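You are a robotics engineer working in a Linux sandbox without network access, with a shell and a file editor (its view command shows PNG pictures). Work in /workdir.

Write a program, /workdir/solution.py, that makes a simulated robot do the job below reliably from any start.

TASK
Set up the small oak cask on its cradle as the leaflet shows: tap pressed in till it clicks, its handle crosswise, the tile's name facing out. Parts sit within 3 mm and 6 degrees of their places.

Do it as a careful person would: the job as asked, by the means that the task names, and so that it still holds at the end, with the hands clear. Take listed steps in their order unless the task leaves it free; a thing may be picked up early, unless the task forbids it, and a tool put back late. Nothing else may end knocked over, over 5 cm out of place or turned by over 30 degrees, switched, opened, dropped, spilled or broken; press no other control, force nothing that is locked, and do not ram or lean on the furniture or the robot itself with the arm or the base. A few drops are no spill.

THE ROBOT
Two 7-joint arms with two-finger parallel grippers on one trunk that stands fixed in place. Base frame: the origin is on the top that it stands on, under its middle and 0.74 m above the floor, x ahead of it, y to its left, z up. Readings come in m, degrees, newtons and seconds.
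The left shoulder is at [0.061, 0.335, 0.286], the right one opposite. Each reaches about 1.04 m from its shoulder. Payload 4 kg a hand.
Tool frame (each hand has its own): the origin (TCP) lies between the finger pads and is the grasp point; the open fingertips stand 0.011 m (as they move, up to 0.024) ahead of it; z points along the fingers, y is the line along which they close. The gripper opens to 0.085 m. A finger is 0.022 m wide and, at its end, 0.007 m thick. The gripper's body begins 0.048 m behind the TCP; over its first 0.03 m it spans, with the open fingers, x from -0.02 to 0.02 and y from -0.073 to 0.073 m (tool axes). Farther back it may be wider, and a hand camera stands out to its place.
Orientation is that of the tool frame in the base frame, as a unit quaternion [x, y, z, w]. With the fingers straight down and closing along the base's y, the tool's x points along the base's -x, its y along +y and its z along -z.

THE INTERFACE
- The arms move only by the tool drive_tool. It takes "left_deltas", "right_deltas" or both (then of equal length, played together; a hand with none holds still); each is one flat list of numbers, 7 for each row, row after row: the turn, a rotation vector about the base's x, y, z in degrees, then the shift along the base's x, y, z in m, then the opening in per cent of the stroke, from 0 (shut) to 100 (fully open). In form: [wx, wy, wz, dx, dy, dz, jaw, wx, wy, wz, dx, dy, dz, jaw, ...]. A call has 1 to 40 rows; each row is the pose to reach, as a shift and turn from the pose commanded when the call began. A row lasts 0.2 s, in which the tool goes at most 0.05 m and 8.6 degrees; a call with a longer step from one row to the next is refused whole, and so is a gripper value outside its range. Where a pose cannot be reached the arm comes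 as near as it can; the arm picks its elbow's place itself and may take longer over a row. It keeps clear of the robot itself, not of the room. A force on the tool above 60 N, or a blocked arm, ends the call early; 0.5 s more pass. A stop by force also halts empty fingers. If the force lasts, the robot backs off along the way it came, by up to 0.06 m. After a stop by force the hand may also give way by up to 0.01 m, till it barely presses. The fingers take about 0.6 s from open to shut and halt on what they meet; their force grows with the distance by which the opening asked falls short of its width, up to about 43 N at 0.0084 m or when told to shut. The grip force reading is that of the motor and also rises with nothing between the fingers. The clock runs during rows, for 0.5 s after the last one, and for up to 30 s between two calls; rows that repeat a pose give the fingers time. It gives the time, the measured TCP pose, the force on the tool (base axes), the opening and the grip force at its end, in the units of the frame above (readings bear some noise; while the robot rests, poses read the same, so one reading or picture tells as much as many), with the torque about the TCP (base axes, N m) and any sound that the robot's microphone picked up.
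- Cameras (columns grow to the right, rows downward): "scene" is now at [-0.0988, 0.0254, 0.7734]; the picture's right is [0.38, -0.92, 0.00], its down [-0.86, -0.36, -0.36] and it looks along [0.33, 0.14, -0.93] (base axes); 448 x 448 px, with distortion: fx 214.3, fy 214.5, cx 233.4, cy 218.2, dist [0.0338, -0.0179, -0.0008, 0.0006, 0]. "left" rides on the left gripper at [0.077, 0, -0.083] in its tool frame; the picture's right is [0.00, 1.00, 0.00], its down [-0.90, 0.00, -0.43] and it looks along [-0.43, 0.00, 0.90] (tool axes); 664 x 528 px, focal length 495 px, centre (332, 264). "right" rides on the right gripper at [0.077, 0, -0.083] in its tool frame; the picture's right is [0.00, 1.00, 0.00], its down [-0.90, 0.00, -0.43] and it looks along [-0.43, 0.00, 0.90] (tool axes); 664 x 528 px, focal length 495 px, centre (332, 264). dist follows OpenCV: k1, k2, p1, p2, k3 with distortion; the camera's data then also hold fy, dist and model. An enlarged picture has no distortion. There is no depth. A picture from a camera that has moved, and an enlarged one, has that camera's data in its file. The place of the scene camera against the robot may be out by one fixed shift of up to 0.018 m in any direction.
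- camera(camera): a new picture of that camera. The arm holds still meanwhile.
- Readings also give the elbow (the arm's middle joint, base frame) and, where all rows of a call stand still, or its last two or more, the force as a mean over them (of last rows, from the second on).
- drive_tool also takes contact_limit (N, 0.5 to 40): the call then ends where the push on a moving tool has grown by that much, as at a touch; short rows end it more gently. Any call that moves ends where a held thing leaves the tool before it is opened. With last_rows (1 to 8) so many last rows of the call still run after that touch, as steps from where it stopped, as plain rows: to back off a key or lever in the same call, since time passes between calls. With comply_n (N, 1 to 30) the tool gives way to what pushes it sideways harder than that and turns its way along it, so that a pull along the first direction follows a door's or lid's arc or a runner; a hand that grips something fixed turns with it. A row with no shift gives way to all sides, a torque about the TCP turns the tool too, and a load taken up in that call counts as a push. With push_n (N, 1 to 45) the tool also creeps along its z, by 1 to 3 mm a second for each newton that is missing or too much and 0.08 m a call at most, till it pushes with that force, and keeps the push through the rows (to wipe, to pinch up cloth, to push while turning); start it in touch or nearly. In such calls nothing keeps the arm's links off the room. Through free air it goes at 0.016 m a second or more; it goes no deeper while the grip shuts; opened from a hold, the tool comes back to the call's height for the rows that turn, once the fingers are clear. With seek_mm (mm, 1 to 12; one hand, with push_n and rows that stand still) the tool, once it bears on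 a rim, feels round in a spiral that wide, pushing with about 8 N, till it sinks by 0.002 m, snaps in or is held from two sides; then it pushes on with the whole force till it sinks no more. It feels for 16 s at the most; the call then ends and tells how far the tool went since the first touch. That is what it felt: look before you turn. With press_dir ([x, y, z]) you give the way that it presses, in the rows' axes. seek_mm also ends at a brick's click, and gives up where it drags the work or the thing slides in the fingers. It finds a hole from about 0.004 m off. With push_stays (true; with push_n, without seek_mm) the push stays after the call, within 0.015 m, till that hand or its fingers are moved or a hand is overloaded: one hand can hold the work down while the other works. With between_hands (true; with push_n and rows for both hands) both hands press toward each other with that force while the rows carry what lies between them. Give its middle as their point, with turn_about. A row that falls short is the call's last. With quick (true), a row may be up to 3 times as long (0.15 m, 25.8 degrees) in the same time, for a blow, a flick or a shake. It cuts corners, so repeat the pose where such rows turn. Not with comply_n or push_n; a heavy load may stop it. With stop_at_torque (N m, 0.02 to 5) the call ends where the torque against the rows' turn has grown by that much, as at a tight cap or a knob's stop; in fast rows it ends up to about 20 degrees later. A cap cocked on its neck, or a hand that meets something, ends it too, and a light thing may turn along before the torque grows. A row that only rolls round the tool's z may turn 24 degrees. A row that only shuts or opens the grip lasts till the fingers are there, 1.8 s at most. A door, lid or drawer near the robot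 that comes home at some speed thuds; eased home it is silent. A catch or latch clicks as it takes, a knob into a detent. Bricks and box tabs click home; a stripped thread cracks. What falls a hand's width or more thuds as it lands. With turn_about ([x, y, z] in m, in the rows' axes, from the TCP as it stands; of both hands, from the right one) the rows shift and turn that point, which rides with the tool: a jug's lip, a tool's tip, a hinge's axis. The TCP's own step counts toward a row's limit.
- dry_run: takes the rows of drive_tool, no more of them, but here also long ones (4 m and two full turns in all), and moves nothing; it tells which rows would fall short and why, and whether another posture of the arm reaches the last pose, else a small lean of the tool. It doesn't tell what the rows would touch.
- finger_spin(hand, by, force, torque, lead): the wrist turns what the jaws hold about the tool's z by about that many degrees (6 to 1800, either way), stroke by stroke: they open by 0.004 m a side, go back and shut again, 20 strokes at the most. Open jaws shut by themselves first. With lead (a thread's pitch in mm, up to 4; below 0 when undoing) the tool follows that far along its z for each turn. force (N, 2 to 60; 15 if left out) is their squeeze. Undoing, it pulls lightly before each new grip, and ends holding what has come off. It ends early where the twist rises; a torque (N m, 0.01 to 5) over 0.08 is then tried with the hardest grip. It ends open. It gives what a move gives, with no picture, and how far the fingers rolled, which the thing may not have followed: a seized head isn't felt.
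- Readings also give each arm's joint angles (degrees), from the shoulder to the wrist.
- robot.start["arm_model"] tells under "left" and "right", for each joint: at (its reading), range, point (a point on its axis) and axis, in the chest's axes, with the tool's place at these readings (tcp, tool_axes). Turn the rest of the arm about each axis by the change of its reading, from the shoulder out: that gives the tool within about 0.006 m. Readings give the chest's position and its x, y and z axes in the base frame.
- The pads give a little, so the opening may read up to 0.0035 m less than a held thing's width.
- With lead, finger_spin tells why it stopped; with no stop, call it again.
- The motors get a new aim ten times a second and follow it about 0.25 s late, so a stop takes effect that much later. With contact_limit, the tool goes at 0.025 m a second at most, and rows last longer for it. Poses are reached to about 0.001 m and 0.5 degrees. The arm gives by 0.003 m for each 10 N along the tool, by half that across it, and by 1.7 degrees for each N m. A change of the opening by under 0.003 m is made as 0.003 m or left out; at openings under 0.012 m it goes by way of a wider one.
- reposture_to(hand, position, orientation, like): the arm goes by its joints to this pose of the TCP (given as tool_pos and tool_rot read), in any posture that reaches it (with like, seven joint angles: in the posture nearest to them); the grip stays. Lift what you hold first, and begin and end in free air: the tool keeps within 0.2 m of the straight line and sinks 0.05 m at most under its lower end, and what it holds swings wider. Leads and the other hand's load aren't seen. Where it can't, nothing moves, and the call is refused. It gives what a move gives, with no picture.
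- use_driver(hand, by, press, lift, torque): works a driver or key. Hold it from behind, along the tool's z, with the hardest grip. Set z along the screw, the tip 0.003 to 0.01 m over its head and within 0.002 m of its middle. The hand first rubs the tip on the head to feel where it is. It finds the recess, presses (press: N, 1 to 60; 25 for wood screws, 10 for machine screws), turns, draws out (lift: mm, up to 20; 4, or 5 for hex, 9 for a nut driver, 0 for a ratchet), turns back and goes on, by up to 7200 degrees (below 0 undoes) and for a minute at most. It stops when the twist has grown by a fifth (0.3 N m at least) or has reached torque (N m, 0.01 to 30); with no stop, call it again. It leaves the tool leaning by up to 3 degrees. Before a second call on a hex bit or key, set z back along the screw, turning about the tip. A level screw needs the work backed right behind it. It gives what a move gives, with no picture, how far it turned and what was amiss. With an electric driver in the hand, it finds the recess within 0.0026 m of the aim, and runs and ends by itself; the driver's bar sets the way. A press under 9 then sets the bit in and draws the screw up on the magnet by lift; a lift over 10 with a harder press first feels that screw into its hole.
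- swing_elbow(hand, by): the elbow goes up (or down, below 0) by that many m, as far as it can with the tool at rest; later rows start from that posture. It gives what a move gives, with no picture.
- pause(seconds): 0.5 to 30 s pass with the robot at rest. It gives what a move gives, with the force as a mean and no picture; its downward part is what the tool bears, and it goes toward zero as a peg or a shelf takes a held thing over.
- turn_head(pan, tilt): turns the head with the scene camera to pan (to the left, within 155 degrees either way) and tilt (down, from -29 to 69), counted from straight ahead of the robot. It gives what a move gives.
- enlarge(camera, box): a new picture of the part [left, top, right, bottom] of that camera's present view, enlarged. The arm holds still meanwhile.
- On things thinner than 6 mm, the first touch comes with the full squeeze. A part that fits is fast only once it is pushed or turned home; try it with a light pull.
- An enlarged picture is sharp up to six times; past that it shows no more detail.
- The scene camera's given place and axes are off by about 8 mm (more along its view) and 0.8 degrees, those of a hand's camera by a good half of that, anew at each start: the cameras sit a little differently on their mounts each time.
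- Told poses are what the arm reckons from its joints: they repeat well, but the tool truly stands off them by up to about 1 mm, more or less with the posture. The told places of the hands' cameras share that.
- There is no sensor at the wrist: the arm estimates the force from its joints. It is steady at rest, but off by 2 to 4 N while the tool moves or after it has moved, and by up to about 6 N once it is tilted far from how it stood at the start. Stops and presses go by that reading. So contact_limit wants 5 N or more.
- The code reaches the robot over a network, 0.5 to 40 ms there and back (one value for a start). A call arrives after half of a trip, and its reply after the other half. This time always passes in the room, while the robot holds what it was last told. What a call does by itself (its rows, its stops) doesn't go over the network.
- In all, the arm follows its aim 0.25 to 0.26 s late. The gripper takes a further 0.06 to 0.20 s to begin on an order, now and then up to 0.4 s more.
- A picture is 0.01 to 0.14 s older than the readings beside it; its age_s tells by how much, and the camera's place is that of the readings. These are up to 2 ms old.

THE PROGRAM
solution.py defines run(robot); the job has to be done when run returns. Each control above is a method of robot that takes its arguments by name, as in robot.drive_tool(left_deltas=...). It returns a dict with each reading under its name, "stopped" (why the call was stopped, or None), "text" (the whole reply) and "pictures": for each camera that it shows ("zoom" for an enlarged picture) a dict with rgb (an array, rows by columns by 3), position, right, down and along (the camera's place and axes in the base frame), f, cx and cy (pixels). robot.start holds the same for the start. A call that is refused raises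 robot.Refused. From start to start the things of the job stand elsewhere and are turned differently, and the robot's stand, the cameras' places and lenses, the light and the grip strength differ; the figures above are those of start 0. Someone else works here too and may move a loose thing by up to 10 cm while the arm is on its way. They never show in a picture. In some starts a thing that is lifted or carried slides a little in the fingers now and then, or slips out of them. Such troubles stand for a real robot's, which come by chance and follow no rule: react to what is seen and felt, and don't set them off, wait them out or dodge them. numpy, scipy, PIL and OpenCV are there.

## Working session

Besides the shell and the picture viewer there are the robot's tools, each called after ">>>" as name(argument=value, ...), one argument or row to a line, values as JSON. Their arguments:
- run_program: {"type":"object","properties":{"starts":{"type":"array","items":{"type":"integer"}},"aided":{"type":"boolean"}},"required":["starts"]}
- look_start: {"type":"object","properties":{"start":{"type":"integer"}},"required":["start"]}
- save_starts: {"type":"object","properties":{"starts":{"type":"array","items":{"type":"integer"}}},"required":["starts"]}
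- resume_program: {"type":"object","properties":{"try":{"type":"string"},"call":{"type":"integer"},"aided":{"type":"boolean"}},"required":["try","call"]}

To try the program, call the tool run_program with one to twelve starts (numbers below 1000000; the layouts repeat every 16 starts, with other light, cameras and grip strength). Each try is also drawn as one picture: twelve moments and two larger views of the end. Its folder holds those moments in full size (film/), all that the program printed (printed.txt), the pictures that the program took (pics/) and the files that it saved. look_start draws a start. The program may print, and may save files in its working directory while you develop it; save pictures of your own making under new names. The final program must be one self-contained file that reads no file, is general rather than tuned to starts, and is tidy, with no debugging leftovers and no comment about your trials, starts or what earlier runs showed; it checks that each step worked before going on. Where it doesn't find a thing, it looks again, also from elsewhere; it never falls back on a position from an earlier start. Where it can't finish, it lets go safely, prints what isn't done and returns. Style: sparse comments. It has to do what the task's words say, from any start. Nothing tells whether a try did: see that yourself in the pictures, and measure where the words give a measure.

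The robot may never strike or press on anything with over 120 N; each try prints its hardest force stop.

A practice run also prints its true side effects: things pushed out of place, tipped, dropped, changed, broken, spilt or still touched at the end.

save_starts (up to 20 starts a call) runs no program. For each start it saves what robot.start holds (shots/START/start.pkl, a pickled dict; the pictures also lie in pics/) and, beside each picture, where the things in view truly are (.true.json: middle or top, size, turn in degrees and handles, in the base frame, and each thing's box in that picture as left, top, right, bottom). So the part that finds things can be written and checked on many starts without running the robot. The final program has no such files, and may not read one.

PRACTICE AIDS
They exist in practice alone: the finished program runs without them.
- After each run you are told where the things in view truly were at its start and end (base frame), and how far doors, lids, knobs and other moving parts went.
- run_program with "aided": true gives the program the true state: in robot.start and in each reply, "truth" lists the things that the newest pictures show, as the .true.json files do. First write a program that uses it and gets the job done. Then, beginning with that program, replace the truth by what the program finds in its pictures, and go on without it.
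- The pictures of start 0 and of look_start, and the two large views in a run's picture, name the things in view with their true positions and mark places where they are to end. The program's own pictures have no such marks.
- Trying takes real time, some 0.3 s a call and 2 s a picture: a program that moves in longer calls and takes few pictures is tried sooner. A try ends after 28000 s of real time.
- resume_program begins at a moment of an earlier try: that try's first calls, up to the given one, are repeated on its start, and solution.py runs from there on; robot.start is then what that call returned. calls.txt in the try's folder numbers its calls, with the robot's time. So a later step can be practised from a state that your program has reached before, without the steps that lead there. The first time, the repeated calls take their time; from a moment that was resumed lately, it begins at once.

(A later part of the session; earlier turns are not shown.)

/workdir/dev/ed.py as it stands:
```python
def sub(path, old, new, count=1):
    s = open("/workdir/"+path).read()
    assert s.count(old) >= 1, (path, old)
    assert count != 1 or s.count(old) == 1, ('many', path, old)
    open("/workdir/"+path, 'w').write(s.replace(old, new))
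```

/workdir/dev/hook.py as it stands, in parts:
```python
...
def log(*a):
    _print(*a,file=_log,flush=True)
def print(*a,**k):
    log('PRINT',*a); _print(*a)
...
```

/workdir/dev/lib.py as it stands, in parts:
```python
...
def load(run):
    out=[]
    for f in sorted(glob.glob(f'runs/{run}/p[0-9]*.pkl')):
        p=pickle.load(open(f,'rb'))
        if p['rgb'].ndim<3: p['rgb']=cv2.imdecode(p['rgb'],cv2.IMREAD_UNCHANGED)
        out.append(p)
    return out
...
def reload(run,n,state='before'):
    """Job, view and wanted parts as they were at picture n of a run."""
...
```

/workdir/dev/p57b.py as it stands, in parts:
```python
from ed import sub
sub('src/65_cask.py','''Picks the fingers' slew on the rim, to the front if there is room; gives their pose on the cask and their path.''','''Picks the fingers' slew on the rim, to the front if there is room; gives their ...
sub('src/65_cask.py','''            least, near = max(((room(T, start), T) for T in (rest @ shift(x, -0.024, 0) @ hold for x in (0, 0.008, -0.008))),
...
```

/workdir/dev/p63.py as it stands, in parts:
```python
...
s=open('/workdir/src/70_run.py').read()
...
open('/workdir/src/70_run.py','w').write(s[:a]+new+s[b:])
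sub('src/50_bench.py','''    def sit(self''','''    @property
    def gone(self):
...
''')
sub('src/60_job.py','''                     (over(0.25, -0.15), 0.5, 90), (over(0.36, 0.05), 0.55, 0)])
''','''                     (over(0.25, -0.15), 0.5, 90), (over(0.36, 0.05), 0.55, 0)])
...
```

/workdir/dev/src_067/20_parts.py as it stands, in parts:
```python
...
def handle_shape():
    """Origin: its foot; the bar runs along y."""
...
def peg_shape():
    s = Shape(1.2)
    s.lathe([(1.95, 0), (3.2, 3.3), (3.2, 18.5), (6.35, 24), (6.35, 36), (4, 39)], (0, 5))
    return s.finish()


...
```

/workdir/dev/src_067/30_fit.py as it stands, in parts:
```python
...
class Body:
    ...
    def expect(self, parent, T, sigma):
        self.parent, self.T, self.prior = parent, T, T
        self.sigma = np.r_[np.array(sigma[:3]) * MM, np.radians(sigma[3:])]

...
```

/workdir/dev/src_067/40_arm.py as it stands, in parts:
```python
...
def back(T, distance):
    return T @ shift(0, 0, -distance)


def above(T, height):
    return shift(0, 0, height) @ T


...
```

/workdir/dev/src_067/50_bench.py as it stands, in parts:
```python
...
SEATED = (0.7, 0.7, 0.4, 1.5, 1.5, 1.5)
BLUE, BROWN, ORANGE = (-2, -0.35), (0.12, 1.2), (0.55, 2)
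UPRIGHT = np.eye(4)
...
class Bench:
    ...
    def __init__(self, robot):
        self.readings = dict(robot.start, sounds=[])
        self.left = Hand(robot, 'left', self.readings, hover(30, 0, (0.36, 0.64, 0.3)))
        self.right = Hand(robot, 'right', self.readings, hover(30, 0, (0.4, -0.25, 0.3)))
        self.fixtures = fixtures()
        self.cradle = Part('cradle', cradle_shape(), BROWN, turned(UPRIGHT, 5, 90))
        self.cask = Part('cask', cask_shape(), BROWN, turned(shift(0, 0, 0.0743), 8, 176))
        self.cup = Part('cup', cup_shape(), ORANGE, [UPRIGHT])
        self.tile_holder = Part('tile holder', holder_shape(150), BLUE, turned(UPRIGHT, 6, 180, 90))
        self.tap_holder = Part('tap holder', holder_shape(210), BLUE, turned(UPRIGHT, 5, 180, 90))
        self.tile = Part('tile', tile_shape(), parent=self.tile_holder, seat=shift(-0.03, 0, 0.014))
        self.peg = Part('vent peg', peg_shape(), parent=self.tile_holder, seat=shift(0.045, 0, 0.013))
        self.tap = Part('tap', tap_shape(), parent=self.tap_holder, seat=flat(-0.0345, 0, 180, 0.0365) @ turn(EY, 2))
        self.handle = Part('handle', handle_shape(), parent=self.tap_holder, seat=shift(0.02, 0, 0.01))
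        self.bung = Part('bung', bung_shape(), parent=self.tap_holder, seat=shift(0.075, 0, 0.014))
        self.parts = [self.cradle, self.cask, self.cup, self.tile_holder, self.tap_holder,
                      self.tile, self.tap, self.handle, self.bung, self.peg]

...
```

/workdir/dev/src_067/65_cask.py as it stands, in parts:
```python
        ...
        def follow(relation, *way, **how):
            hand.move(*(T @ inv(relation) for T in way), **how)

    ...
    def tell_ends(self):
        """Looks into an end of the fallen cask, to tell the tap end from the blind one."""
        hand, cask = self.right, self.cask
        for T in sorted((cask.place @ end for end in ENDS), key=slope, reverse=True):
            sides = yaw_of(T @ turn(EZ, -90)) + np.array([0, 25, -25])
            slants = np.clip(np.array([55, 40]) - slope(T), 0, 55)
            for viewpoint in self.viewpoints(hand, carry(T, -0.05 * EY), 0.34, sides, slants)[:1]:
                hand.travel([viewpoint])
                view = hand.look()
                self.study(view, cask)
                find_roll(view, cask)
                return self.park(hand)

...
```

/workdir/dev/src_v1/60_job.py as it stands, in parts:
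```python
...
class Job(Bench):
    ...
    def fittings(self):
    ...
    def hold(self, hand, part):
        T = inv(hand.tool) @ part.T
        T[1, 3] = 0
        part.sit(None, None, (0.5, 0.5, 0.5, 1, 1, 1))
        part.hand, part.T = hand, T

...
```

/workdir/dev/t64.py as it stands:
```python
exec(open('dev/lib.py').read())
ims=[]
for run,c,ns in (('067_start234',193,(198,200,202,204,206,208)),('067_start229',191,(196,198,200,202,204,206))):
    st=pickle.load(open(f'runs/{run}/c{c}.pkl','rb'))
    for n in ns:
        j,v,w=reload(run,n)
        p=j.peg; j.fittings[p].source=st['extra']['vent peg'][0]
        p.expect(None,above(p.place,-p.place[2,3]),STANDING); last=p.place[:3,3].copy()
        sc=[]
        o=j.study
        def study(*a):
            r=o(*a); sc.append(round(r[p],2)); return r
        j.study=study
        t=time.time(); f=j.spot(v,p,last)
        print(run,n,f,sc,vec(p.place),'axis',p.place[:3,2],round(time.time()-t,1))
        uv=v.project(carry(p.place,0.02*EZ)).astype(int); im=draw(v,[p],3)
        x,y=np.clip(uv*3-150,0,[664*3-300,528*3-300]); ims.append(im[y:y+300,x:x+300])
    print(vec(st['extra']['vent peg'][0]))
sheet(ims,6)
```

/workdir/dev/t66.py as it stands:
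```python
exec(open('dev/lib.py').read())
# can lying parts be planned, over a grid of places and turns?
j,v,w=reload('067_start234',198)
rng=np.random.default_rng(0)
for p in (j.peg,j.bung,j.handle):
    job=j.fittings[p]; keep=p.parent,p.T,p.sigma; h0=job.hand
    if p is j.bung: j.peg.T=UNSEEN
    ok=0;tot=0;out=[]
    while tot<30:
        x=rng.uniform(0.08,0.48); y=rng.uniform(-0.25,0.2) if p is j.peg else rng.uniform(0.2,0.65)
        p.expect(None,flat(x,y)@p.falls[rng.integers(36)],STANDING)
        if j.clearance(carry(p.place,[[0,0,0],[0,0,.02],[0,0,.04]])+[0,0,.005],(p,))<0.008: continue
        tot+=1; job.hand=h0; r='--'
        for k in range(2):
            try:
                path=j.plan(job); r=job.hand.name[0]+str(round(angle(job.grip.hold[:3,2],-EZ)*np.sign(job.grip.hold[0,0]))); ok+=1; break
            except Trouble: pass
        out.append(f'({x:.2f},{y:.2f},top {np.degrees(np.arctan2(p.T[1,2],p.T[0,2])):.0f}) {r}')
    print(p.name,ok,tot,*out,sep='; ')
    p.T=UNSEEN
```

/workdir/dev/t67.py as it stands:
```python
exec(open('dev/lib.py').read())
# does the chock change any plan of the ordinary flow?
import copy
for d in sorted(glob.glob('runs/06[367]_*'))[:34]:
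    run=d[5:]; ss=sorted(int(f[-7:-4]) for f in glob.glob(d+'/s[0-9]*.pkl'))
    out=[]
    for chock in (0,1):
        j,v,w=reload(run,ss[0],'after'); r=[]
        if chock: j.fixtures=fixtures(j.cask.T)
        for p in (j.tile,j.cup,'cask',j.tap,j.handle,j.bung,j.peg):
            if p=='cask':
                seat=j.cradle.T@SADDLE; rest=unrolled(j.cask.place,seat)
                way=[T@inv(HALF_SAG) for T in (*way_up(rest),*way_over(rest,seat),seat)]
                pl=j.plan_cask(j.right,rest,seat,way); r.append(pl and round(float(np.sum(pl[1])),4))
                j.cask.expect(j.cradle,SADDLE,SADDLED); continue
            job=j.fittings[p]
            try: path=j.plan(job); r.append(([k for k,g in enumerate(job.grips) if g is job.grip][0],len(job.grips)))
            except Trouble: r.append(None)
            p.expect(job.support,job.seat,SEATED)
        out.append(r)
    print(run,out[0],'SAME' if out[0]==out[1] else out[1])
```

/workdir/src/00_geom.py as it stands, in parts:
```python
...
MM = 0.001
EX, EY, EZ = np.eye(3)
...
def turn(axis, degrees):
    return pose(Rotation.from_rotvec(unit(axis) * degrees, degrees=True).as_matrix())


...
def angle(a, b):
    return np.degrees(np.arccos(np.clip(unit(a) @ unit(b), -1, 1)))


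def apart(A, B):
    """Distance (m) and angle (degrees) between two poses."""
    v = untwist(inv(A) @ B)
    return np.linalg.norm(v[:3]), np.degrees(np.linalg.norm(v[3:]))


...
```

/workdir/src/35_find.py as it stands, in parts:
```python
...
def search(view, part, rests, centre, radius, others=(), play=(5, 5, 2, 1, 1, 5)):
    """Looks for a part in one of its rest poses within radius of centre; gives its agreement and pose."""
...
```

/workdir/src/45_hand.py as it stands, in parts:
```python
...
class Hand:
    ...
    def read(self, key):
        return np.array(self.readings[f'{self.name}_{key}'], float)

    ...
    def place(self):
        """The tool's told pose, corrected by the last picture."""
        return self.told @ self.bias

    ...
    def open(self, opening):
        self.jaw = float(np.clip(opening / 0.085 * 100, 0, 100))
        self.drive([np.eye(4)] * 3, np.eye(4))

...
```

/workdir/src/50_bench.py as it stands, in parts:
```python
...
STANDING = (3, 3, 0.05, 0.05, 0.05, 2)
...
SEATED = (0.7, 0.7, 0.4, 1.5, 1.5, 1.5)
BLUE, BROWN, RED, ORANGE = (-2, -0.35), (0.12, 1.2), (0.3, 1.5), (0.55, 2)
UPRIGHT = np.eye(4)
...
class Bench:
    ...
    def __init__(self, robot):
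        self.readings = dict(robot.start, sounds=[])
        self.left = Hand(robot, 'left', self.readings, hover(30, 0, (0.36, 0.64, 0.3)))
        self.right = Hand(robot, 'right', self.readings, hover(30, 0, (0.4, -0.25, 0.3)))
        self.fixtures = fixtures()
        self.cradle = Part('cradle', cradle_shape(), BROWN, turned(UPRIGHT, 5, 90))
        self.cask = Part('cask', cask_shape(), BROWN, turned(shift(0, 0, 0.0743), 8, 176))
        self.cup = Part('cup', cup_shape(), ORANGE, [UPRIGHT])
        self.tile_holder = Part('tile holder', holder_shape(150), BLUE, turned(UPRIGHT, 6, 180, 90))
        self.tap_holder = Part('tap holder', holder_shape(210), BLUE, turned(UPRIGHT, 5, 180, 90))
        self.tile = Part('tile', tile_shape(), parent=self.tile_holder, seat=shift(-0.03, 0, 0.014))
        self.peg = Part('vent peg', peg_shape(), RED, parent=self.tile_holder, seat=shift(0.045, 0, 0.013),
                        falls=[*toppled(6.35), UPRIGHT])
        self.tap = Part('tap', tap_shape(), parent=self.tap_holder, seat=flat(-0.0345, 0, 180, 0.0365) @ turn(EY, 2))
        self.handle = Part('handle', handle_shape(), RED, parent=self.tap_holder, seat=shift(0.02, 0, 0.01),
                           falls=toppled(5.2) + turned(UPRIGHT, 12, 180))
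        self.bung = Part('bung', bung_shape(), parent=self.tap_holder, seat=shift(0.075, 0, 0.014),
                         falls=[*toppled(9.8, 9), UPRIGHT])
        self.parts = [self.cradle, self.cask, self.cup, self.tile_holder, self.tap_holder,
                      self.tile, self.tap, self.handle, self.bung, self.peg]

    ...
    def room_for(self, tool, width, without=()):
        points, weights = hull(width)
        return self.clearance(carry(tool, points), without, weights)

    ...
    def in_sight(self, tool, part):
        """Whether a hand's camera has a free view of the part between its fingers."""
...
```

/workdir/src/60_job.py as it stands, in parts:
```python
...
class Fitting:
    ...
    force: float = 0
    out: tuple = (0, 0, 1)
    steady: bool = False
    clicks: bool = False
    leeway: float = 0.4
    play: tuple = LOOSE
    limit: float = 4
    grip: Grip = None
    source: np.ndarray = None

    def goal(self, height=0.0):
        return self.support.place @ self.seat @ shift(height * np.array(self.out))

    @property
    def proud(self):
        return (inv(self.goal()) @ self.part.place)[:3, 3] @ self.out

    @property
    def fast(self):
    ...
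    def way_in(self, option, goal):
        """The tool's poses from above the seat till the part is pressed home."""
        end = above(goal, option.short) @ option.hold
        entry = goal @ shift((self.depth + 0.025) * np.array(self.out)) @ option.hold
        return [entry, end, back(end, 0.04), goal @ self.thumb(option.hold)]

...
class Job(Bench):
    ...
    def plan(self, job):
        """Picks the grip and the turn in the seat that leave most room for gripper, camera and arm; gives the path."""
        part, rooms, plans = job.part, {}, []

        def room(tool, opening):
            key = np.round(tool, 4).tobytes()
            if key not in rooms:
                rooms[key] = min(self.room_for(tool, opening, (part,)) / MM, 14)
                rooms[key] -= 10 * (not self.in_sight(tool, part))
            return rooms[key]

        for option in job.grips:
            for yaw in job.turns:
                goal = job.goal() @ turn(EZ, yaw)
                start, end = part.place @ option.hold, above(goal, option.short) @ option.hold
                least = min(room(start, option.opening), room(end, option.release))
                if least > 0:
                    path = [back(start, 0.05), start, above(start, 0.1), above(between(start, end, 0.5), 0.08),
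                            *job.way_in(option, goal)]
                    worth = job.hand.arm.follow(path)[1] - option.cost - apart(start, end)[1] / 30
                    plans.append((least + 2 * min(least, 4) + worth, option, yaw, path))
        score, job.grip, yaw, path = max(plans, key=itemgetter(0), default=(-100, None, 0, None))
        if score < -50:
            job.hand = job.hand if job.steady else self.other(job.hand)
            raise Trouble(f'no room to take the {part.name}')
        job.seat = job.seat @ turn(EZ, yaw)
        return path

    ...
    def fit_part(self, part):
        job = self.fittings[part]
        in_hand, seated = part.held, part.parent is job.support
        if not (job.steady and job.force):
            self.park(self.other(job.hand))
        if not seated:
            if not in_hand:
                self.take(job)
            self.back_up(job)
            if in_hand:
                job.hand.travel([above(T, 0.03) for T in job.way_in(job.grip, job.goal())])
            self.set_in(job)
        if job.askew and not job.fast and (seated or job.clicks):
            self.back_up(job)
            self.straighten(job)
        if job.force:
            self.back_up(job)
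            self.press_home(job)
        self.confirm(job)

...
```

```bash
cd /workdir && cat > dev/p64.py <<'E'
from ed import sub
sub('src/50_bench.py','BLUE, BROWN, RED, ORANGE = (-2, -0.35), (0.12, 1.2), (0.3, 1.5), (0.55, 2)','BLUE, BROWN, ORANGE = (-2, -0.35), (0.12, 1.2), (0.55, 2)')
sub('src/50_bench.py',"peg_shape(), RED, parent","peg_shape(), parent")
sub('src/50_bench.py',"handle_shape(), RED, parent","handle_shape(), parent")
sub('src/65_cask.py',"np.array([0, 25, -25])\n            slants = np.clip(np.array([55, 40])","np.array([0, 25, -25, 45, -45])\n            slants = np.clip(np.array([55, 40, 25])")
sub('src/60_job.py','''                    worth = job.hand.arm.follow(path)[1] - option.cost - apart(start, end)[1] / 30
''','''                    if (worth := job.hand.arm.follow(path)[1]) < -50:
                        worth = min(job.hand.arm.follow(piece)[1] for piece in (path[:3], path[4:])) - 30
                        path = path[:3]
                    worth -= option.cost + apart(start, end)[1] / 30
''')
sub('src/60_job.py','''        if score < -50:
            job.hand''','''        if score < -70:
            job.hand''')
sub('src/60_job.py','''        job.seat = job.seat @ turn(EZ, yaw)
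        return path''','''        job.seat, job.direct = job.seat @ turn(EZ, yaw), len(path) > 3
        return path''')
sub('src/60_job.py','''    source: np.ndarray = None
''','''    source: np.ndarray = None
    direct: bool = True
''')
sub('src/60_job.py',"            if in_hand:\n                job.hand.travel","            if in_hand or not job.direct:\n                job.hand.travel")
sub('src/60_job.py','''        """Picks the grip and the turn in the seat that leave most room for gripper, camera and arm; gives the path."""
''','''        """Picks the grip and the turn in the seat that leave most room for gripper, camera and arm.

        Gives the path as far as the arm can follow it directly, without a change of posture.
        """
''')
E
PYTHONPATH=dev python3 dev/p64.py && python3 dev/t64.py 2>&1 | tail -1; sed -i 's/f=j.spot(v,p,last)/f=j.spot(v,p,j.likely_places(p,last),last)/; s/p.expect(None,above(p.place,-p.place\[2,3\]),STANDING); last=p.place\[:3,3\].copy()/p.expect(None,UNSEEN@p.place,LOOSE); last=p.place[:3,3]*[1,1,0]/' dev/t64.py; python3 dev/t64.py; sed -i "s/r=job.hand.name\[0\]+/r=('' if job.direct else '*')+job.hand.name[0]+/; s/j,v,w=reload('067_start234',198)/j,v,w=reload('067_start234',198); j.fixtures=fixtures(flat(0.103,0.151,17,0.0743))/" dev/t66.py; python3 dev/t66.py; python3 dev/t67.py | head -16
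```

```text
TypeError: Job.spot() missing 1 required positional argument: 'last'
067_start234 198 True [np.float64(0.55)] [  92.7  -276.51    6.35  -74.08  -66.06  -74.08] axis [0.11 0.99 0.  ] 0.7
067_start234 200 True [np.float64(0.5)] [  93.78 -276.93    6.35  -72.54  -67.13  -72.54] axis [0.08 1.   0.  ] 0.6
067_start234 202 True [np.float64(0.55)] [  93.42 -276.42    6.35  -72.43  -67.2   -72.43] axis [0.07 1.   0.  ] 0.7
067_start234 204 True [np.float64(0.6)] [  93.   -276.18    6.35  -72.9   -66.88  -72.89] axis [ 0.09  1.   -0.  ] 0.6
067_start234 206 True [np.float64(0.5)] [  92.63 -277.27    6.35  -73.82  -66.24  -73.82] axis [0.11 0.99 0.  ] 0.6
067_start234 208 True [np.float64(0.55)] [  93.25 -276.14    6.35  -73.97  -66.14  -73.97] axis [ 0.11  0.99 -0.  ] 0.8
[ 123.15 -103.21   13.19   -0.3    -0.6   109.86]
067_start229 196 True [np.float64(0.8)] [189.74 -40.49  24.     0.    -0.     0.  ] axis [-0. -0.  1.] 0.8
067_start229 198 True [np.float64(0.75)] [189.68 -40.49  24.     0.    -0.     0.  ] axis [-0. -0.  1.] 0.9
067_start229 200 True [np.float64(0.85)] [184.08 -34.5   13.05   0.37   0.16 100.67] axis [ 0.01 -0.    1.  ] 0.8
067_start229 202 True [np.float64(0.75)] [184.2  -34.73  12.9   10.51  -4.45 100.38] axis [ 0.08 -0.15  0.98] 0.9
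067_start229 204 True [np.float64(0.85)] [184.21 -34.92  13.15  12.62  -1.73 100.31] axis [ 0.13 -0.14  0.98] 0.9
067_start229 206 True [np.float64(0.78)] [184.58 -34.63  12.33   8.57   0.11 100.49] axis [ 0.1  -0.08  0.99] 1.2
[184.07 -34.51  13.09   0.39  -0.15 100.67]
vent peg; 25; 30; (0.33,-0.13,top 110) r65; (0.45,0.02,top -20) r55; (0.41,-0.25,top 140) r45; (0.20,-0.06,top -170) r-85; (0.36,-0.07,top -50) r45; (0.37,-0.01,top 40) --; (0.20,-0.03,top -110) r-85; (0.45,-0.09,top -40) r45; (0.31,-0.11,top -110) r-85; (0.22,-0.07,top -150) r-85; (0.44,-0.15,top -110) r-60; (0.39,-0.14,top -80) r45; (0.14,-0.05,top -40) --; (0.17,-0.23,top -80) --; (0.24,-0.16,top -20) r45; (0.31,-0.12,top 30) r-60; (0.35,-0.16,top -90) r45; (0.23,-0.20,top -30) r45; (0.46,-0.03,top 150) r65; (0.46,-0.04,top -10) r55; (0.38,-0.03,top 150) --; (0.39,-0.06,top -170) r-72; (0.45,0.19,top -50) r45; (0.43,0.19,top 0) r-85; (0.46,-0.18,top 180) r-72; (0.44,0.12,top -10) r65; (0.27,-0.15,top -40) r45; (0.45,-0.13,top -80) r45; (0.30,-0.05,top 50) --; (0.33,-0.24,top -30) r45
bung; 23; 30; (0.09,0.54,top -110) --; (0.29,0.62,top 90) l30; (0.42,0.23,top 20) l30; (0.22,0.39,top -50) --; (0.18,0.60,top 70) l30; (0.13,0.33,top 80) l30; (0.25,0.57,top -70) l30; (0.46,0.37,top -140) l-60; (0.30,0.47,top 0) l30; (0.14,0.38,top -60) r45; (0.44,0.22,top -150) --; (0.25,0.57,top -70) l30; (0.34,0.32,top 20) --; (0.36,0.62,top -80) l30; (0.43,0.23,top 40) l30; (0.47,0.55,top 170) l30; (0.20,0.32,top 180) --; (0.43,0.43,top -50) l30; (0.22,0.65,top -100) l-72; (0.15,0.60,top 110) l30; (0.40,0.50,top 180) l65; (0.45,0.54,top -20) l30; (0.42,0.31,top -160) l65; (0.35,0.52,top 50) l30; (0.15,0.38,top -40) l45; (0.30,0.46,top -40) --; (0.16,0.44,top -90) --; (0.12,0.64,top 180) l55; (0.47,0.47,top -90) l30; (0.21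,0.28,top 130) r-85
handle; 21; 30; (0.16,0.46,top -120) --; (0.32,0.63,top 30) l55; (0.28,0.53,top 20) l45; (0.15,0.37,top -30) l45; (0.24,0.59,top 80) l-60; (0.45,0.54,top 170) l65; (0.45,0.26,top -150) --; (0.11,0.59,top 20) l55; (0.33,0.42,top 10) l45; (0.36,0.41,top -100) --; (0.28,0.64,top -70) l65; (0.15,0.63,top 10) l45; (0.27,0.57,top -80) --; (0.32,0.49,top 170) --; (0.11,0.58,top -40) l45; (0.23,0.35,top -110) --; (0.39,0.42,top -10) l45; (0.25,0.59,top -20) l45; (0.36,0.56,top 30) l55; (0.40,0.35,top -150) --; (0.17,0.36,top -80) --; (0.38,0.58,top 70) l45; (0.36,0.57,top 50) l-60; (0.47,0.58,top 0) l65; (0.47,0.64,top 150) l55; (0.28,0.54,top 180) --; (0.27,0.59,top -40) l55; (0.35,0.57,top -30) l55; (0.44,0.46,top 170) l65; (0.36,0.46,top 10) l45
063_start204 [(6, 10), (6, 36), 21.5413, (0, 27), (0, 41), (0, 67), (15, 67)] SAME
063_start205 [(2, 10), (6, 36), 20.254, (0, 27), (6, 41), (0, 67), (10, 67)] SAME
063_start206 [(2, 10), (6, 36), 18.2832, (6, 27), (8, 41), (52, 67), (15, 67)] SAME
063_start207 [(0, 10), (6, 36), 17.8863, (5, 27), (0, 41), (0, 67), (45, 67)] SAME
063_start208 [(2, 10), (8, 36), 18.8661, (11, 27), (33, 41), (52, 67), (15, 67)] SAME
063_start209 [(2, 10), (6, 36), 20.0832, (0, 27), (0, 41), (0, 67), (0, 67)] SAME
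063_start210 [(5, 10), (9, 36), 16.7059, (0, 27), (0, 41), (0, 67), (40, 67)] SAME
063_start211 [(0, 10), (6, 36), 21.2011, (5, 27), (2, 41), (57, 67), (5, 67)] SAME
063_start212 [(2, 10), (6, 36), 19.5483, (5, 27), (0, 41), (0, 67), (0, 67)] SAME
063_start213 [(5, 10), (6, 36), 20.0976, (6, 27), (4, 41), (47, 67), (0, 67)] SAME
063_start214 [(2, 10), (6, 36), 20.364, (1, 27), (6, 41), (0, 67), (0, 67)] SAME
063_start215 [(0, 10), (6, 36), 17.9325, (8, 27), (33, 41), (52, 67), (5, 67)] SAME
066_start216 [(4, 10), (6, 36), 21.5105, (10, 27), (5, 41), (47, 67), (7, 67)] SAME
066_start217 [(2, 10), (6, 36), 19.2057, (1, 27), (0, 41), (25, 67), (45, 67)] SAME
066_start218 [(4, 10), (6, 36), 18.8254, (7, 27), (9, 41), (47, 67), (57, 67)] SAME
066_start219 [(0, 10), (30, 36), 21.1437, (5, 27), (0, 41), (0, 67), (10, 67)] SAME
```

```bash
cd /workdir && cat > dev/t70.py <<'E'
exec(open('dev/lib.py').read())
import re
for run,name in (('069_start230','handle'),('069_start231','handle'),('069_start231','bung'),('069_start230','vent peg'),('068_start220','handle')):
    L=open(f'runs/{run}/log.txt').read()
    n=int(re.search(rf'spot {name} True.*?spot {name} True.*?== recover  (\d+)',L,re.S).group(1))
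    st=pickle.load(open(f'runs/{run}/c{n:03d}.pkl','rb'))
    j,v,w=reload(run,max(k for k in (int(f[-7:-4]) for f in glob.glob(f'runs/{run}/s[0-9]*.pkl')) if k<n),'after')
    p=next(q for q in j.parts if q.name==name); p.expect(None,st['parts'][name]['T'],STANDING); job=j.fittings[p]
    print(run,name,p.T[:3,3],'top',round(np.degrees(np.arctan2(p.T[1,2],p.T[0,2]))))
    for o in job.grips:
        if o.cost<30: continue
        start=p.place@o.hold; out=[]
        for yaw in job.turns[:2]:
            goal=job.goal()@turn(EZ,yaw); end=goal@o.hold
            out.append((round(j.room_for(end,o.release,(p,))/MM),round(job.hand.arm.follow(job.way_in(o,goal))[1])))
        print('  ',round(angle(o.hold[:3,2],-EZ)*np.sign(o.hold[0,0])),'start room',round(j.room_for(start,o.opening,(p,))/MM,1),j.in_sight(start,p),'arm',[round(h.arm.follow([back(start,.05),start,above(start,.1)])[1]) for h in (j.left,j.right)],out)
E
python3 dev/t70.py
```

```text
069_start230 handle [0.25 0.43 0.03] top -91
   45 start room 3.1 True arm [-106, 14] [(-59, 7), (26, 10)]
   35 start room -22.6 True arm [0, 14] [(-54, 12), (26, 7)]
   55 start room 13.9 True arm [-111, 14] [(-57, -5), (26, 14)]
   -60 start room 5.4 True arm [-114, 15] [(-57, -13), (26, 12)]
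   65 start room 15.5 True arm [-117, 15] [(-56, -121), (26, 14)]
069_start231 handle [0.25 0.39 0.03] top 148
   45 start room 11.9 True arm [-118, -117] [(-58, 9), (26, 3)]
   35 start room 9.8 True arm [-108, -117] [(-54, 15), (26, -103)]
   55 start room 13.8 True arm [-128, -117] [(-57, -2), (26, 11)]
   -60 start room 14.5 True arm [-131, -117] [(-56, -9), (26, 12)]
   65 start room 15.4 True arm [-133, -117] [(-55, -116), (26, 14)]
069_start231 bung [0.14 0.44 0.01] top 174
   45 start room 4.2 True arm [-123, -117] [(15, 15), (16, 14)]
   35 start room 4.1 True arm [-108, -117] [(16, 15), (16, 15)]
   55 start room 4.3 True arm [-137, -117] [(15, 12), (16, 14)]
   -60 start room 4.0 True arm [-143, -117] [(14, 9), (16, 12)]
   65 start room 4.3 True arm [-147, -116] [(14, 6), (16, 14)]
   -72 start room 6.0 True arm [-150, -116] [(13, 1), (14, 10)]
   -85 start room 12.0 True arm [-142, -116] [(11, -10), (7, 9)]
069_start230 vent peg [ 0.12 -0.01  0.01] top -31
   45 start room -26.7 True arm [-127, 12] [(11, -130), (11, -135)]
   35 start room -28.4 True arm [-136, 12] [(11, -117), (11, -127)]
   55 start room -32.1 True arm [-20, 12] [(11, -135), (11, -141)]
   -60 start room -31.9 True arm [-19, 14] [(11, -137), (11, -144)]
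   65 start room -31.6 True arm [-18, 12] [(11, -140), (11, -147)]
   -72 start room -27.3 True arm [-18, 14] [(11, -142), (11, -152)]
   -85 start room -29.2 True arm [-122, 15] [(9, -146), (7, -160)]
068_start220 handle [0.29 0.47 0.03] top 105
   45 start room -22.4 True arm [12, -120] [(-58, 7), (26, 6)]
   35 start room -29.3 True arm [12, -126] [(-54, 12), (26, 2)]
   55 start room -14.6 True arm [12, -116] [(-56, -6), (26, 11)]
   -60 start room -11.9 True arm [15, -116] [(-58, -13), (26, 12)]
   65 start room -11.9 True arm [14, -116] [(-57, -122), (26, 14)]
```

```bash
cd /workdir && cat > dev/p65.py <<'E'
from ed import sub
sub('src/60_job.py','''                    if (worth := job.hand.arm.follow(path)[1]) < -50:
                        worth = min(job.hand.arm.follow(piece)[1] for piece in (path[:3], path[4:])) - 30
                        path = path[:3]
                    worth -= option.cost + apart(start, end)[1] / 30
''','''                    worth = job.hand.arm.follow(path)[1] - option.cost - apart(start, end)[1] / 30
''')
sub('src/60_job.py','''        job.seat, job.direct = job.seat @ turn(EZ, yaw), len(path) > 3
''','''        job.seat = job.seat @ turn(EZ, yaw)
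''')
sub('src/60_job.py','''    direct: bool = True
''','')
sub('src/60_job.py',"if in_hand or not job.direct:","if in_hand:")
sub('src/60_job.py','''        """Picks the grip and the turn in the seat that leave most room for gripper, camera and arm.

        Gives the path as far as the arm can follow it directly, without a change of posture.
        """
''','''        """Picks the grip and the turn in the seat that leave most room for gripper, camera and arm; gives the path."""
''')
E
PYTHONPATH=dev python3 dev/p65.py; sed -n '/STAGED DROP vent peg/,$p' runs/069_start225/log.txt | cut -c1-200 | head -120
```

```text
STAGED DROP vent peg [188. -44. 108.]
!! TROUBLE in set_in staged drop
!! TROUBLE in fit_part staged drop
PRINT Trying again: staged drop.
== recover  240
  241 drive r [187.3 -43.  289.4] F [2.0, -0.8, -1.3] [-0.3, 1.7, -0.3] w 0.0 g 35.7 J [  -8   40 -124  123   53   76  -73]   
  242 repos r [ 399.7 -250.   299.7] F [1.8, -0.8, -1.3] [0.1, 2.1, -1.6] w 0.0 g 36.6 J [ 13   7   0 101   0  73  17]   
== find_again vent peg 242
  243 drive r [ 399.9 -249.9  299.7] F [1.8, -0.8, -1.3] [-0.2, 1.3, -0.1] w 84.7 g 0.1 J [ 13   7   0 101   0  73  17]   
  244 repos r [271.3 -30.6 305. ] F [1.9, -0.8, -1.2] [1.0, -0.2, 0.7] w 84.7 g 0.0 J [ 59   7   0 100   5  71 -60]   
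245 see r slack [-0.01  0.05  0.   -0.01 -0.    0.  ]
      vent peg 0.82 moved [ 0.08 -0.28 -0.41  6.08  1.63 -0.04] 
   spot vent peg True None [187.3 -46.4  12.7] [ 0.1  -0.04  0.99] 0.82
  246 repos r [193.1 -46.8 289.8] F [1.9, -0.9, -1.3] [0.5, 1.9, 1.1] w 84.7 g 0.0 J [ 61   2  -4 108   1  70 -59]   
  247 drive r [193.2 -46.3 121.1] F [1.9, -0.9, -1.3] [-0.4, 1.3, 1.6] w 84.7 g 0.0 J [ 64  18  -2 126   2  36 -60]   
248 see r slack [0. 0. 0. 0. 0. 0.]
      vent peg 0.13 moved [0. 0. 0. 0. 0. 0.] 
   spot vent peg False None [ 196.2  -30.6 -914. ] [-0.19 -0.3   0.93] 0.0
  249 drive r [193.3 -46.8 290. ] F [1.8, -0.9, -1.3] [0.0, 0.4, -0.1] w 84.7 g 0.1 J [ 62   2  -3 108   1  70 -59]   
  250 repos r [222.2  40.3 304.6] F [1.8, -0.8, -1.3] [-0.1, -0.9, 1.0] w 84.7 g 0.1 J [67 10  1 96 -1 68  5]   
251 see r slack [-0.33 -0.22  0.02  0.06 -0.1   0.  ]
      vent peg 0.89 moved [ -0.78  -2.3    2.39  -0.95 -15.36  -0.02] 
   spot vent peg True None [188.5 -48.2  15.5] [-0.16 -0.22  0.96] 0.89
  252 repos r [186.7 -49.4 290. ] F [1.9, -0.9, -1.3] [0.5, 1.6, -0.2] w 84.7 g 0.0 J [ 66   1   0 109   0  70   4]   
  253 drive r [187.  -48.1 123.1] F [1.9, -0.9, -1.3] [0.5, 1.1, 2.5] w 84.7 g 0.1 J [ 65  17  -1 127   1  36   3]   
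254 see r slack [ 0.09 -0.02 -0.01  0.    0.01  0.  ]
      vent peg 0.63 moved [-0.25  0.54 -0.15 -0.64 -2.25  0.  ] 
   spot vent peg False None [ 196.2  -30.6 -914. ] [-0.19 -0.3   0.93] 0.0
  255 drive r [186.7 -47.7 290. ] F [1.9, -0.8, -1.3] [-1.6, 2.1, -0.6] w 84.7 g 0.1 J [ 63   2  -3 108   0  70   4]   
  256 repos r [ 221.7 -100.5  304.5] F [2.0, -0.8, -1.4] [0.2, 1.3, -0.3] w 84.7 g 0.0 J [  58    0   -1  108    4   76 -130]   
257 see r slack [-0.05  0.06  0.   -0.02 -0.01  0.  ]
      vent peg 0.47 moved [-0.48 -0.11 -0.43  2.66 -6.13 -0.04] 
   spot vent peg False None [ 196.2  -30.6 -914. ] [-0.19 -0.3   0.93] 0.02
  258 repos r [347.5 -30.5 290.1] F [1.9, -0.8, -1.3] [-1.6, 0.7, 1.0] w 84.7 g 0.1 J [ 40  21  -1  85  -6  82 -41]   
  259 drive r [347.4 -30.7 274.6] F [1.9, -0.8, -1.3] [0.6, 0.1, 2.5] w 84.7 g 0.1 J [ 40  21  -1  87  -6  79 -40]   
260 see r slack [-0.05  0.09 -0.   -0.03 -0.01  0.  ]
      vent peg 0.56 moved [-0.04 -0.56 -1.43  9.38  3.34 -0.06] 
   spot vent peg False None [ 196.2  -30.6 -914. ] [-0.19 -0.3   0.93] 0.0
  261 repos r [247.6 111.8 289.7] F [1.9, -0.9, -1.2] [1.8, -0.9, 0.2] w 84.7 g 0.0 J [66 32 -2 67  2 91  2]   
  262 drive r [248.7 111.  274.8] F [1.9, -0.9, -1.2] [-0.7, 0.8, 0.7] w 84.7 g 0.1 J [66 32 -2 69  2 88  2]   
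263 see r slack [-0.31 -0.08  0.    0.02 -0.09  0.  ]
      vent peg 0.78 moved [ 0.03 -1.95  1.24 -1.66 -5.22 -0.01] 
   spot vent peg True None [194.2 -34.7  30.3] [-0.44 -0.9  -0.  ] 0.99
  264 repos r [194.5 -27.5 290.1] F [1.9, -0.9, -1.2] [0.5, 0.9, -1.2] w 84.7 g 0.0 J [64 15 -4 94  2 86  2]   
  265 drive r [194.9 -27.3 114.7] F [1.9, -0.9, -1.2] [0.2, 1.6, 1.0] w 84.7 g 0.0 J [ 64  29  -2 110   2  55   2]   
266 see r slack [ 0.06 -0.03  0.01  0.    0.01  0.  ]
      vent peg 0.61 moved [-0.15  0.32  0.67  2.48 -4.04 -0.05] 
   spot vent peg False None [ 196.2  -30.6 -914. ] [-0.19 -0.3   0.93] 0.0
  267 drive r [195.3 -27.  289.3] F [1.9, -0.9, -1.2] [0.2, 0.9, -0.9] w 84.7 g 0.0 J [63 16 -4 93  2 86  2]   
  268 repos r [ 247.4 -172.9  290.2] F [1.8, -0.8, -1.2] [0.5, 2.2, 1.2] w 84.7 g 0.1 J [ 29  -9   1 119 -10  69 -94]   
  269 drive r [ 248.9 -172.8  274.4] F [1.8, -0.8, -1.2] [-1.9, 1.4, 3.2] w 84.7 g 0.0 J [ 28  -7   1 120 -10  66 -93]   
270 see r slack [0. 0. 0. 0. 0. 0.]
      vent peg 0.20 moved [0. 0. 0. 0. 0. 0.] 
   spot vent peg False None [ 196.2  -30.6 -914. ] [-0.19 -0.3   0.93] 0.0
  271 repos r [162.6 -30.4 312.1] F [1.9, -0.8, -1.2] [0.3, -0.8, -0.9] w 84.7 g 0.0 J [  94    1   -2  110   26   73 -105]   
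272 see r slack [ 0.01  0.02  0.   -0.01  0.    0.  ]
      vent peg 0.65 moved [ 0.14 -0.06  0.03  1.17  2.7  -0.  ] 
   spot vent peg False None [ 196.2  -30.6 -914. ] [-0.19 -0.3   0.93] 0.0
  273 repos r [184.8 -62.5 311.7] F [2.0, -0.8, -1.2] [-0.2, 2.1, 1.6] w 84.7 g 0.0 J [ 60 -19   0 126  -6  48  13]   
274 see r slack [-0.01  0.01  0.   -0.   -0.    0.  ]
      vent peg 0.60 moved [ 0.1  -0.03  0.02  0.52  1.94 -0.  ] 
   spot vent peg False None [ 196.2  -30.6 -914. ] [-0.19 -0.3   0.93] 0.0
  275 repos r [184.5   1.8 312. ] F [2.0, -1.0, -1.3] [-0.5, -0.5, -1.2] w 84.7 g 0.1 J [  80   22    0   83   12   97 -151]   
276 see r slack [ 0.03 -0.01 -0.    0.    0.01  0.  ]
      vent peg 0.60 moved [ 0.18 -0.07 -0.01  1.44  3.52 -0.  ] 
   spot vent peg True None [196.3 -34.7  30.3] [-0.46 -0.89 -0.  ] 0.97
  277 repos r [188.8 -48.7 290.2] F [2.0, -0.9, -1.3] [0.7, 0.7, 1.6] w 84.7 g 0.0 J [ 60   2  -6 108   0  70  -3]   
  278 drive r [189.3 -49.1 118.9] F [2.0, -1.0, -1.3] [-0.2, -0.2, 0.4] w 84.7 g 0.1 J [ 63  18  -2 128   1  34  -3]   
279 see r slack [-0.18 -0.15 -0.05  0.02 -0.03 -0.  ]
      vent peg 0.69 moved [ -0.89  -1.19   0.39   3.42 -15.2   -0.09] 
   spot vent peg True None [194.9 -34.2  30.3] [-0.44 -0.9  -0.  ] 0.95
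  280 drive r [189.5 -49.6 289.3] F [2.0, -0.9, -1.3] [-0.5, 0.2, 1.6] w 84.7 g 0.0 J [ 61   1  -4 109   0  69  -2]   
  281 repos r [ 399.8 -250.4  300. ] F [2.1, -0.8, -1.4] [-0.5, -0.3, 0.4] w 84.7 g 0.0 J [ 13   7   0 101   0  72  17]   
== fit_part vent peg 281
== take vent peg 281
== plan vent peg 281
   plan: side -116.0 4.0 lean 85.0 roll 0.0
  282 repos r [179.6 -67.1 290.4] F [2.1, -0.9, -1.4] [1.1, 0.2, 0.7] w 84.7 g 0.1 J [ -17  -13  -67  113  -14   68 -161]   
  283 drive r [179.3 -66.7  98.4] F [2.1, -0.9, -1.4] [-0.7, 1.2, 2.0] w 84.7 g 0.1 J [ -71  -28 -117  135  -48   36 -125]   
284 see r slack [-0.   -0.07  0.1   0.02  0.   -0.  ]
      vent peg 0.97 moved [ 0.    0.02 -0.28 -0.24 -0.    0.  ] 
  285 drive r [179.4 -64.7  83.3] F [2.0, -0.9, -1.4] [0.2, 1.6, 1.8] w 32.3 g 0.0 J [ -75  -30 -121  136  -54   34 -120]   
  286 drive r [180.7 -61.3  48.6] F [2.1, -0.8, -1.3] [0.1, 0.2, 1.4] w 32.3 g 0.1 J [ -83  -35 -130  138  -67   29 -108]   
287 see r slack [-0.   -0.18  0.27  0.03 -0.    0.  ]
      vent peg 0.98 moved [ 0.    0.01 -0.46  0.05 -0.   -0.  ] 
  288 drive r [180.9 -61.3  49.1] F [2.1, -0.9, -1.4] [0.6, 0.8, 2.7] w 12.9 g 47.0 J [ -82  -35 -130  138  -66   30 -108]   
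  289 drive r [180.2 -61.   73.3] F [2.1, -0.8, -1.4] [1.1, 1.0, 1.2] w 12.9 g 47.3 J [ -77  -32 -124  136  -57   33 -117]   
== set_in vent peg 289
  290 drive r [234.7  32.2 269.1] F [2.1, -0.9, -1.4] [-1.6, 0.7, -1.4] w 12.9 g 46.8 J [ -59  -39 -118   90    3   76 -143]   right hand out of reach, approached as far as the arm can: row 21 (row 21
!! TROUBLE in set_in the right hand was stopped on its way
!! TROUBLE in fit_part the right hand was stopped on its way
PRINT Trying again: the right hand was stopped on its way.
== recover  290
  291 drive r [234.3  31.8 289.7] F [2.1, -0.9, -1.4] [-1.1, 0.9, -1.8] w 12.9 g 46.6 J [ -58  -38 -117   88    4   78 -142]   
  292 repos r [ 400.4 -249.8  299.9] F [2.1, -0.9, -1.4] [-0.3, 0.8, 2.0] w 12.9 g 46.7 J [ 12   7  -1 100   0  73  17]   
== fit_part vent peg 292
  293 repos r [316.1 170.7 289.7] F [2.0, -1.0, -1.4] [0.0, 0.4, -1.3] w 12.9 g 47.0 J [  96   48    0   95   83   90 -143]   
  294 drive r [317.9 171.2 285. ] F [2.1, -1.0, -1.5] [-1.6, 1.5, -0.5] w 12.9 g 47.2 J [  96   49    1   94   83   90 -144]   
== set_in vent peg 294
  295 drive r [317.  170.8 259.6] F [2.1, -1.0, -1.5] [-0.8, 2.3, 0.7] w 12.9 g 46.7 J [  96   52    0   95   83   89 -146]   
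296 see r slack [-0.03 -0.02  0.01  0.   -0.    0.  ]
      cradle 0.00 moved [-0.51 -0.82  0.    0.   -0.   -0.  ] 
      cask 0.27 moved [-0.39 -1.59  0.14  0.17  0.36 -0.  ] seat [-0.01 -0.82 -0.    0.01  0.04 -0.  ]
      bung 0.69 moved [-1.72 -1.31  0.37  0.67  0.56 -0.  ] seat [-0.05 -0.02 -0.    0.05  0.12 -0.  ]
      vent peg 0.96 moved [-0.05  1.01  0.75 -0.05 -0.07 -0.  ] inhand [-30.12  -0.04  21.44]
  297 drive r [316.9 169.8 236.9] F [2.0, -1.0, -1.5] [-1.7, 2.2, 1.0] w 12.9 g 46.4 J [  96   54    0   95   82   89 -149]   
298 see r slack [-0.02  0.08  0.05 -0.01 -0.    0.  ]
      cradle 0.00 moved [-0.08 -0.42  0.    0.   -0.   -0.  ] 
      cask 0.24 moved [-0.08 -0.03  0.03 -0.01 -0.24 -0.  ] seat [-0.   -0.42  0.02 -0.   -0.2  -0.  ]
      bung 0.73 moved [-0.22  0.12  0.07 -0.32 -0.36 -0.  ] seat [-0.02 -0.02  0.04 -0.14 -0.04 -0.  ]
      vent peg 0.96 moved [ 0.21 -0.06  0.07  0.01  0.3   0.09] inhand [-30.01  -0.05  21.52]
  299 drive r [316.9 169.8 231.7] F [2.0, -1.1, -1.5] [-1.0, 1.0, 0.3] w 12.9 g 46.9 J [  96   55    0   95   82   89 -150]   
  300 drive r [317.1 169.6 222.4] F [1.9, -1.1, -1.5] [-2.0, 0.7, 0.3] w 12.9 g 47.2 J [  96   56    0   94   82   88 -150]   
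  301 drive r [316.9 169.9 211. ] F [2.0, -1.1, -1.5] [-1.1, 0.9, 1.9] w 12.9 g 46.9 J [  96   57    1   94   82   88 -152]   
  302 drive r [316.9 169.9 210.9] F [1.9, -1.0, -1.5] [-1.1, 1.1, 1.4] w 26.5 g 0.1 J [  96   57    1   94   82   88 -152]   
  303 drive r [277.5 169.7 214. ] F [2.0, -1.0, -1.5] [0.3, 2.9, -1.0] w 26.5 g 0.0 J [ 100   57   -1   93   79   92 -151]   
304 see r slack [-0.01  0.05  0.01 -0.01 -0.02  0.03]
      cradle 0.00 moved [ 0.36 -0.27 -0.   -0.01  0.    0.15] 
      cask 0.75 moved [ 0.37 -0.1  -0.01 -0.24  0.38  0.15] seat [ 0.01 -0.27  0.01 -0.23  0.17  0.  ]
      bung 0.86 moved [ 0.52 -0.08 -0.28 -0.42 -0.33  0.15] seat [-0.12  0.16 -0.22 -0.54 -0.81 -0.  ]
```

```bash
cd /workdir && ls && wc -l src/*.py && grep -n "score < " src/*.py && cat dev/build.py
```

```text
dev
pics
runs
shots
solution.py
src
start0
  108 src/00_geom.py
  106 src/10_shape.py
  124 src/20_parts.py
  208 src/30_fit.py
  164 src/35_find.py
   80 src/40_arm.py
  151 src/45_hand.py
  171 src/50_bench.py
  414 src/60_job.py
  208 src/65_cask.py
  141 src/70_run.py
 1875 total
src/35_find.py:65:    if score < 0.5:
src/60_job.py:237:        if score < -70:
import sys,glob
parts=sorted(glob.glob('src/*.py'))+sys.argv[1:]
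open('solution.py','w').write(''.join(open(f).read() for f in parts))
compile(open('solution.py').read(),'solution.py','exec')
```

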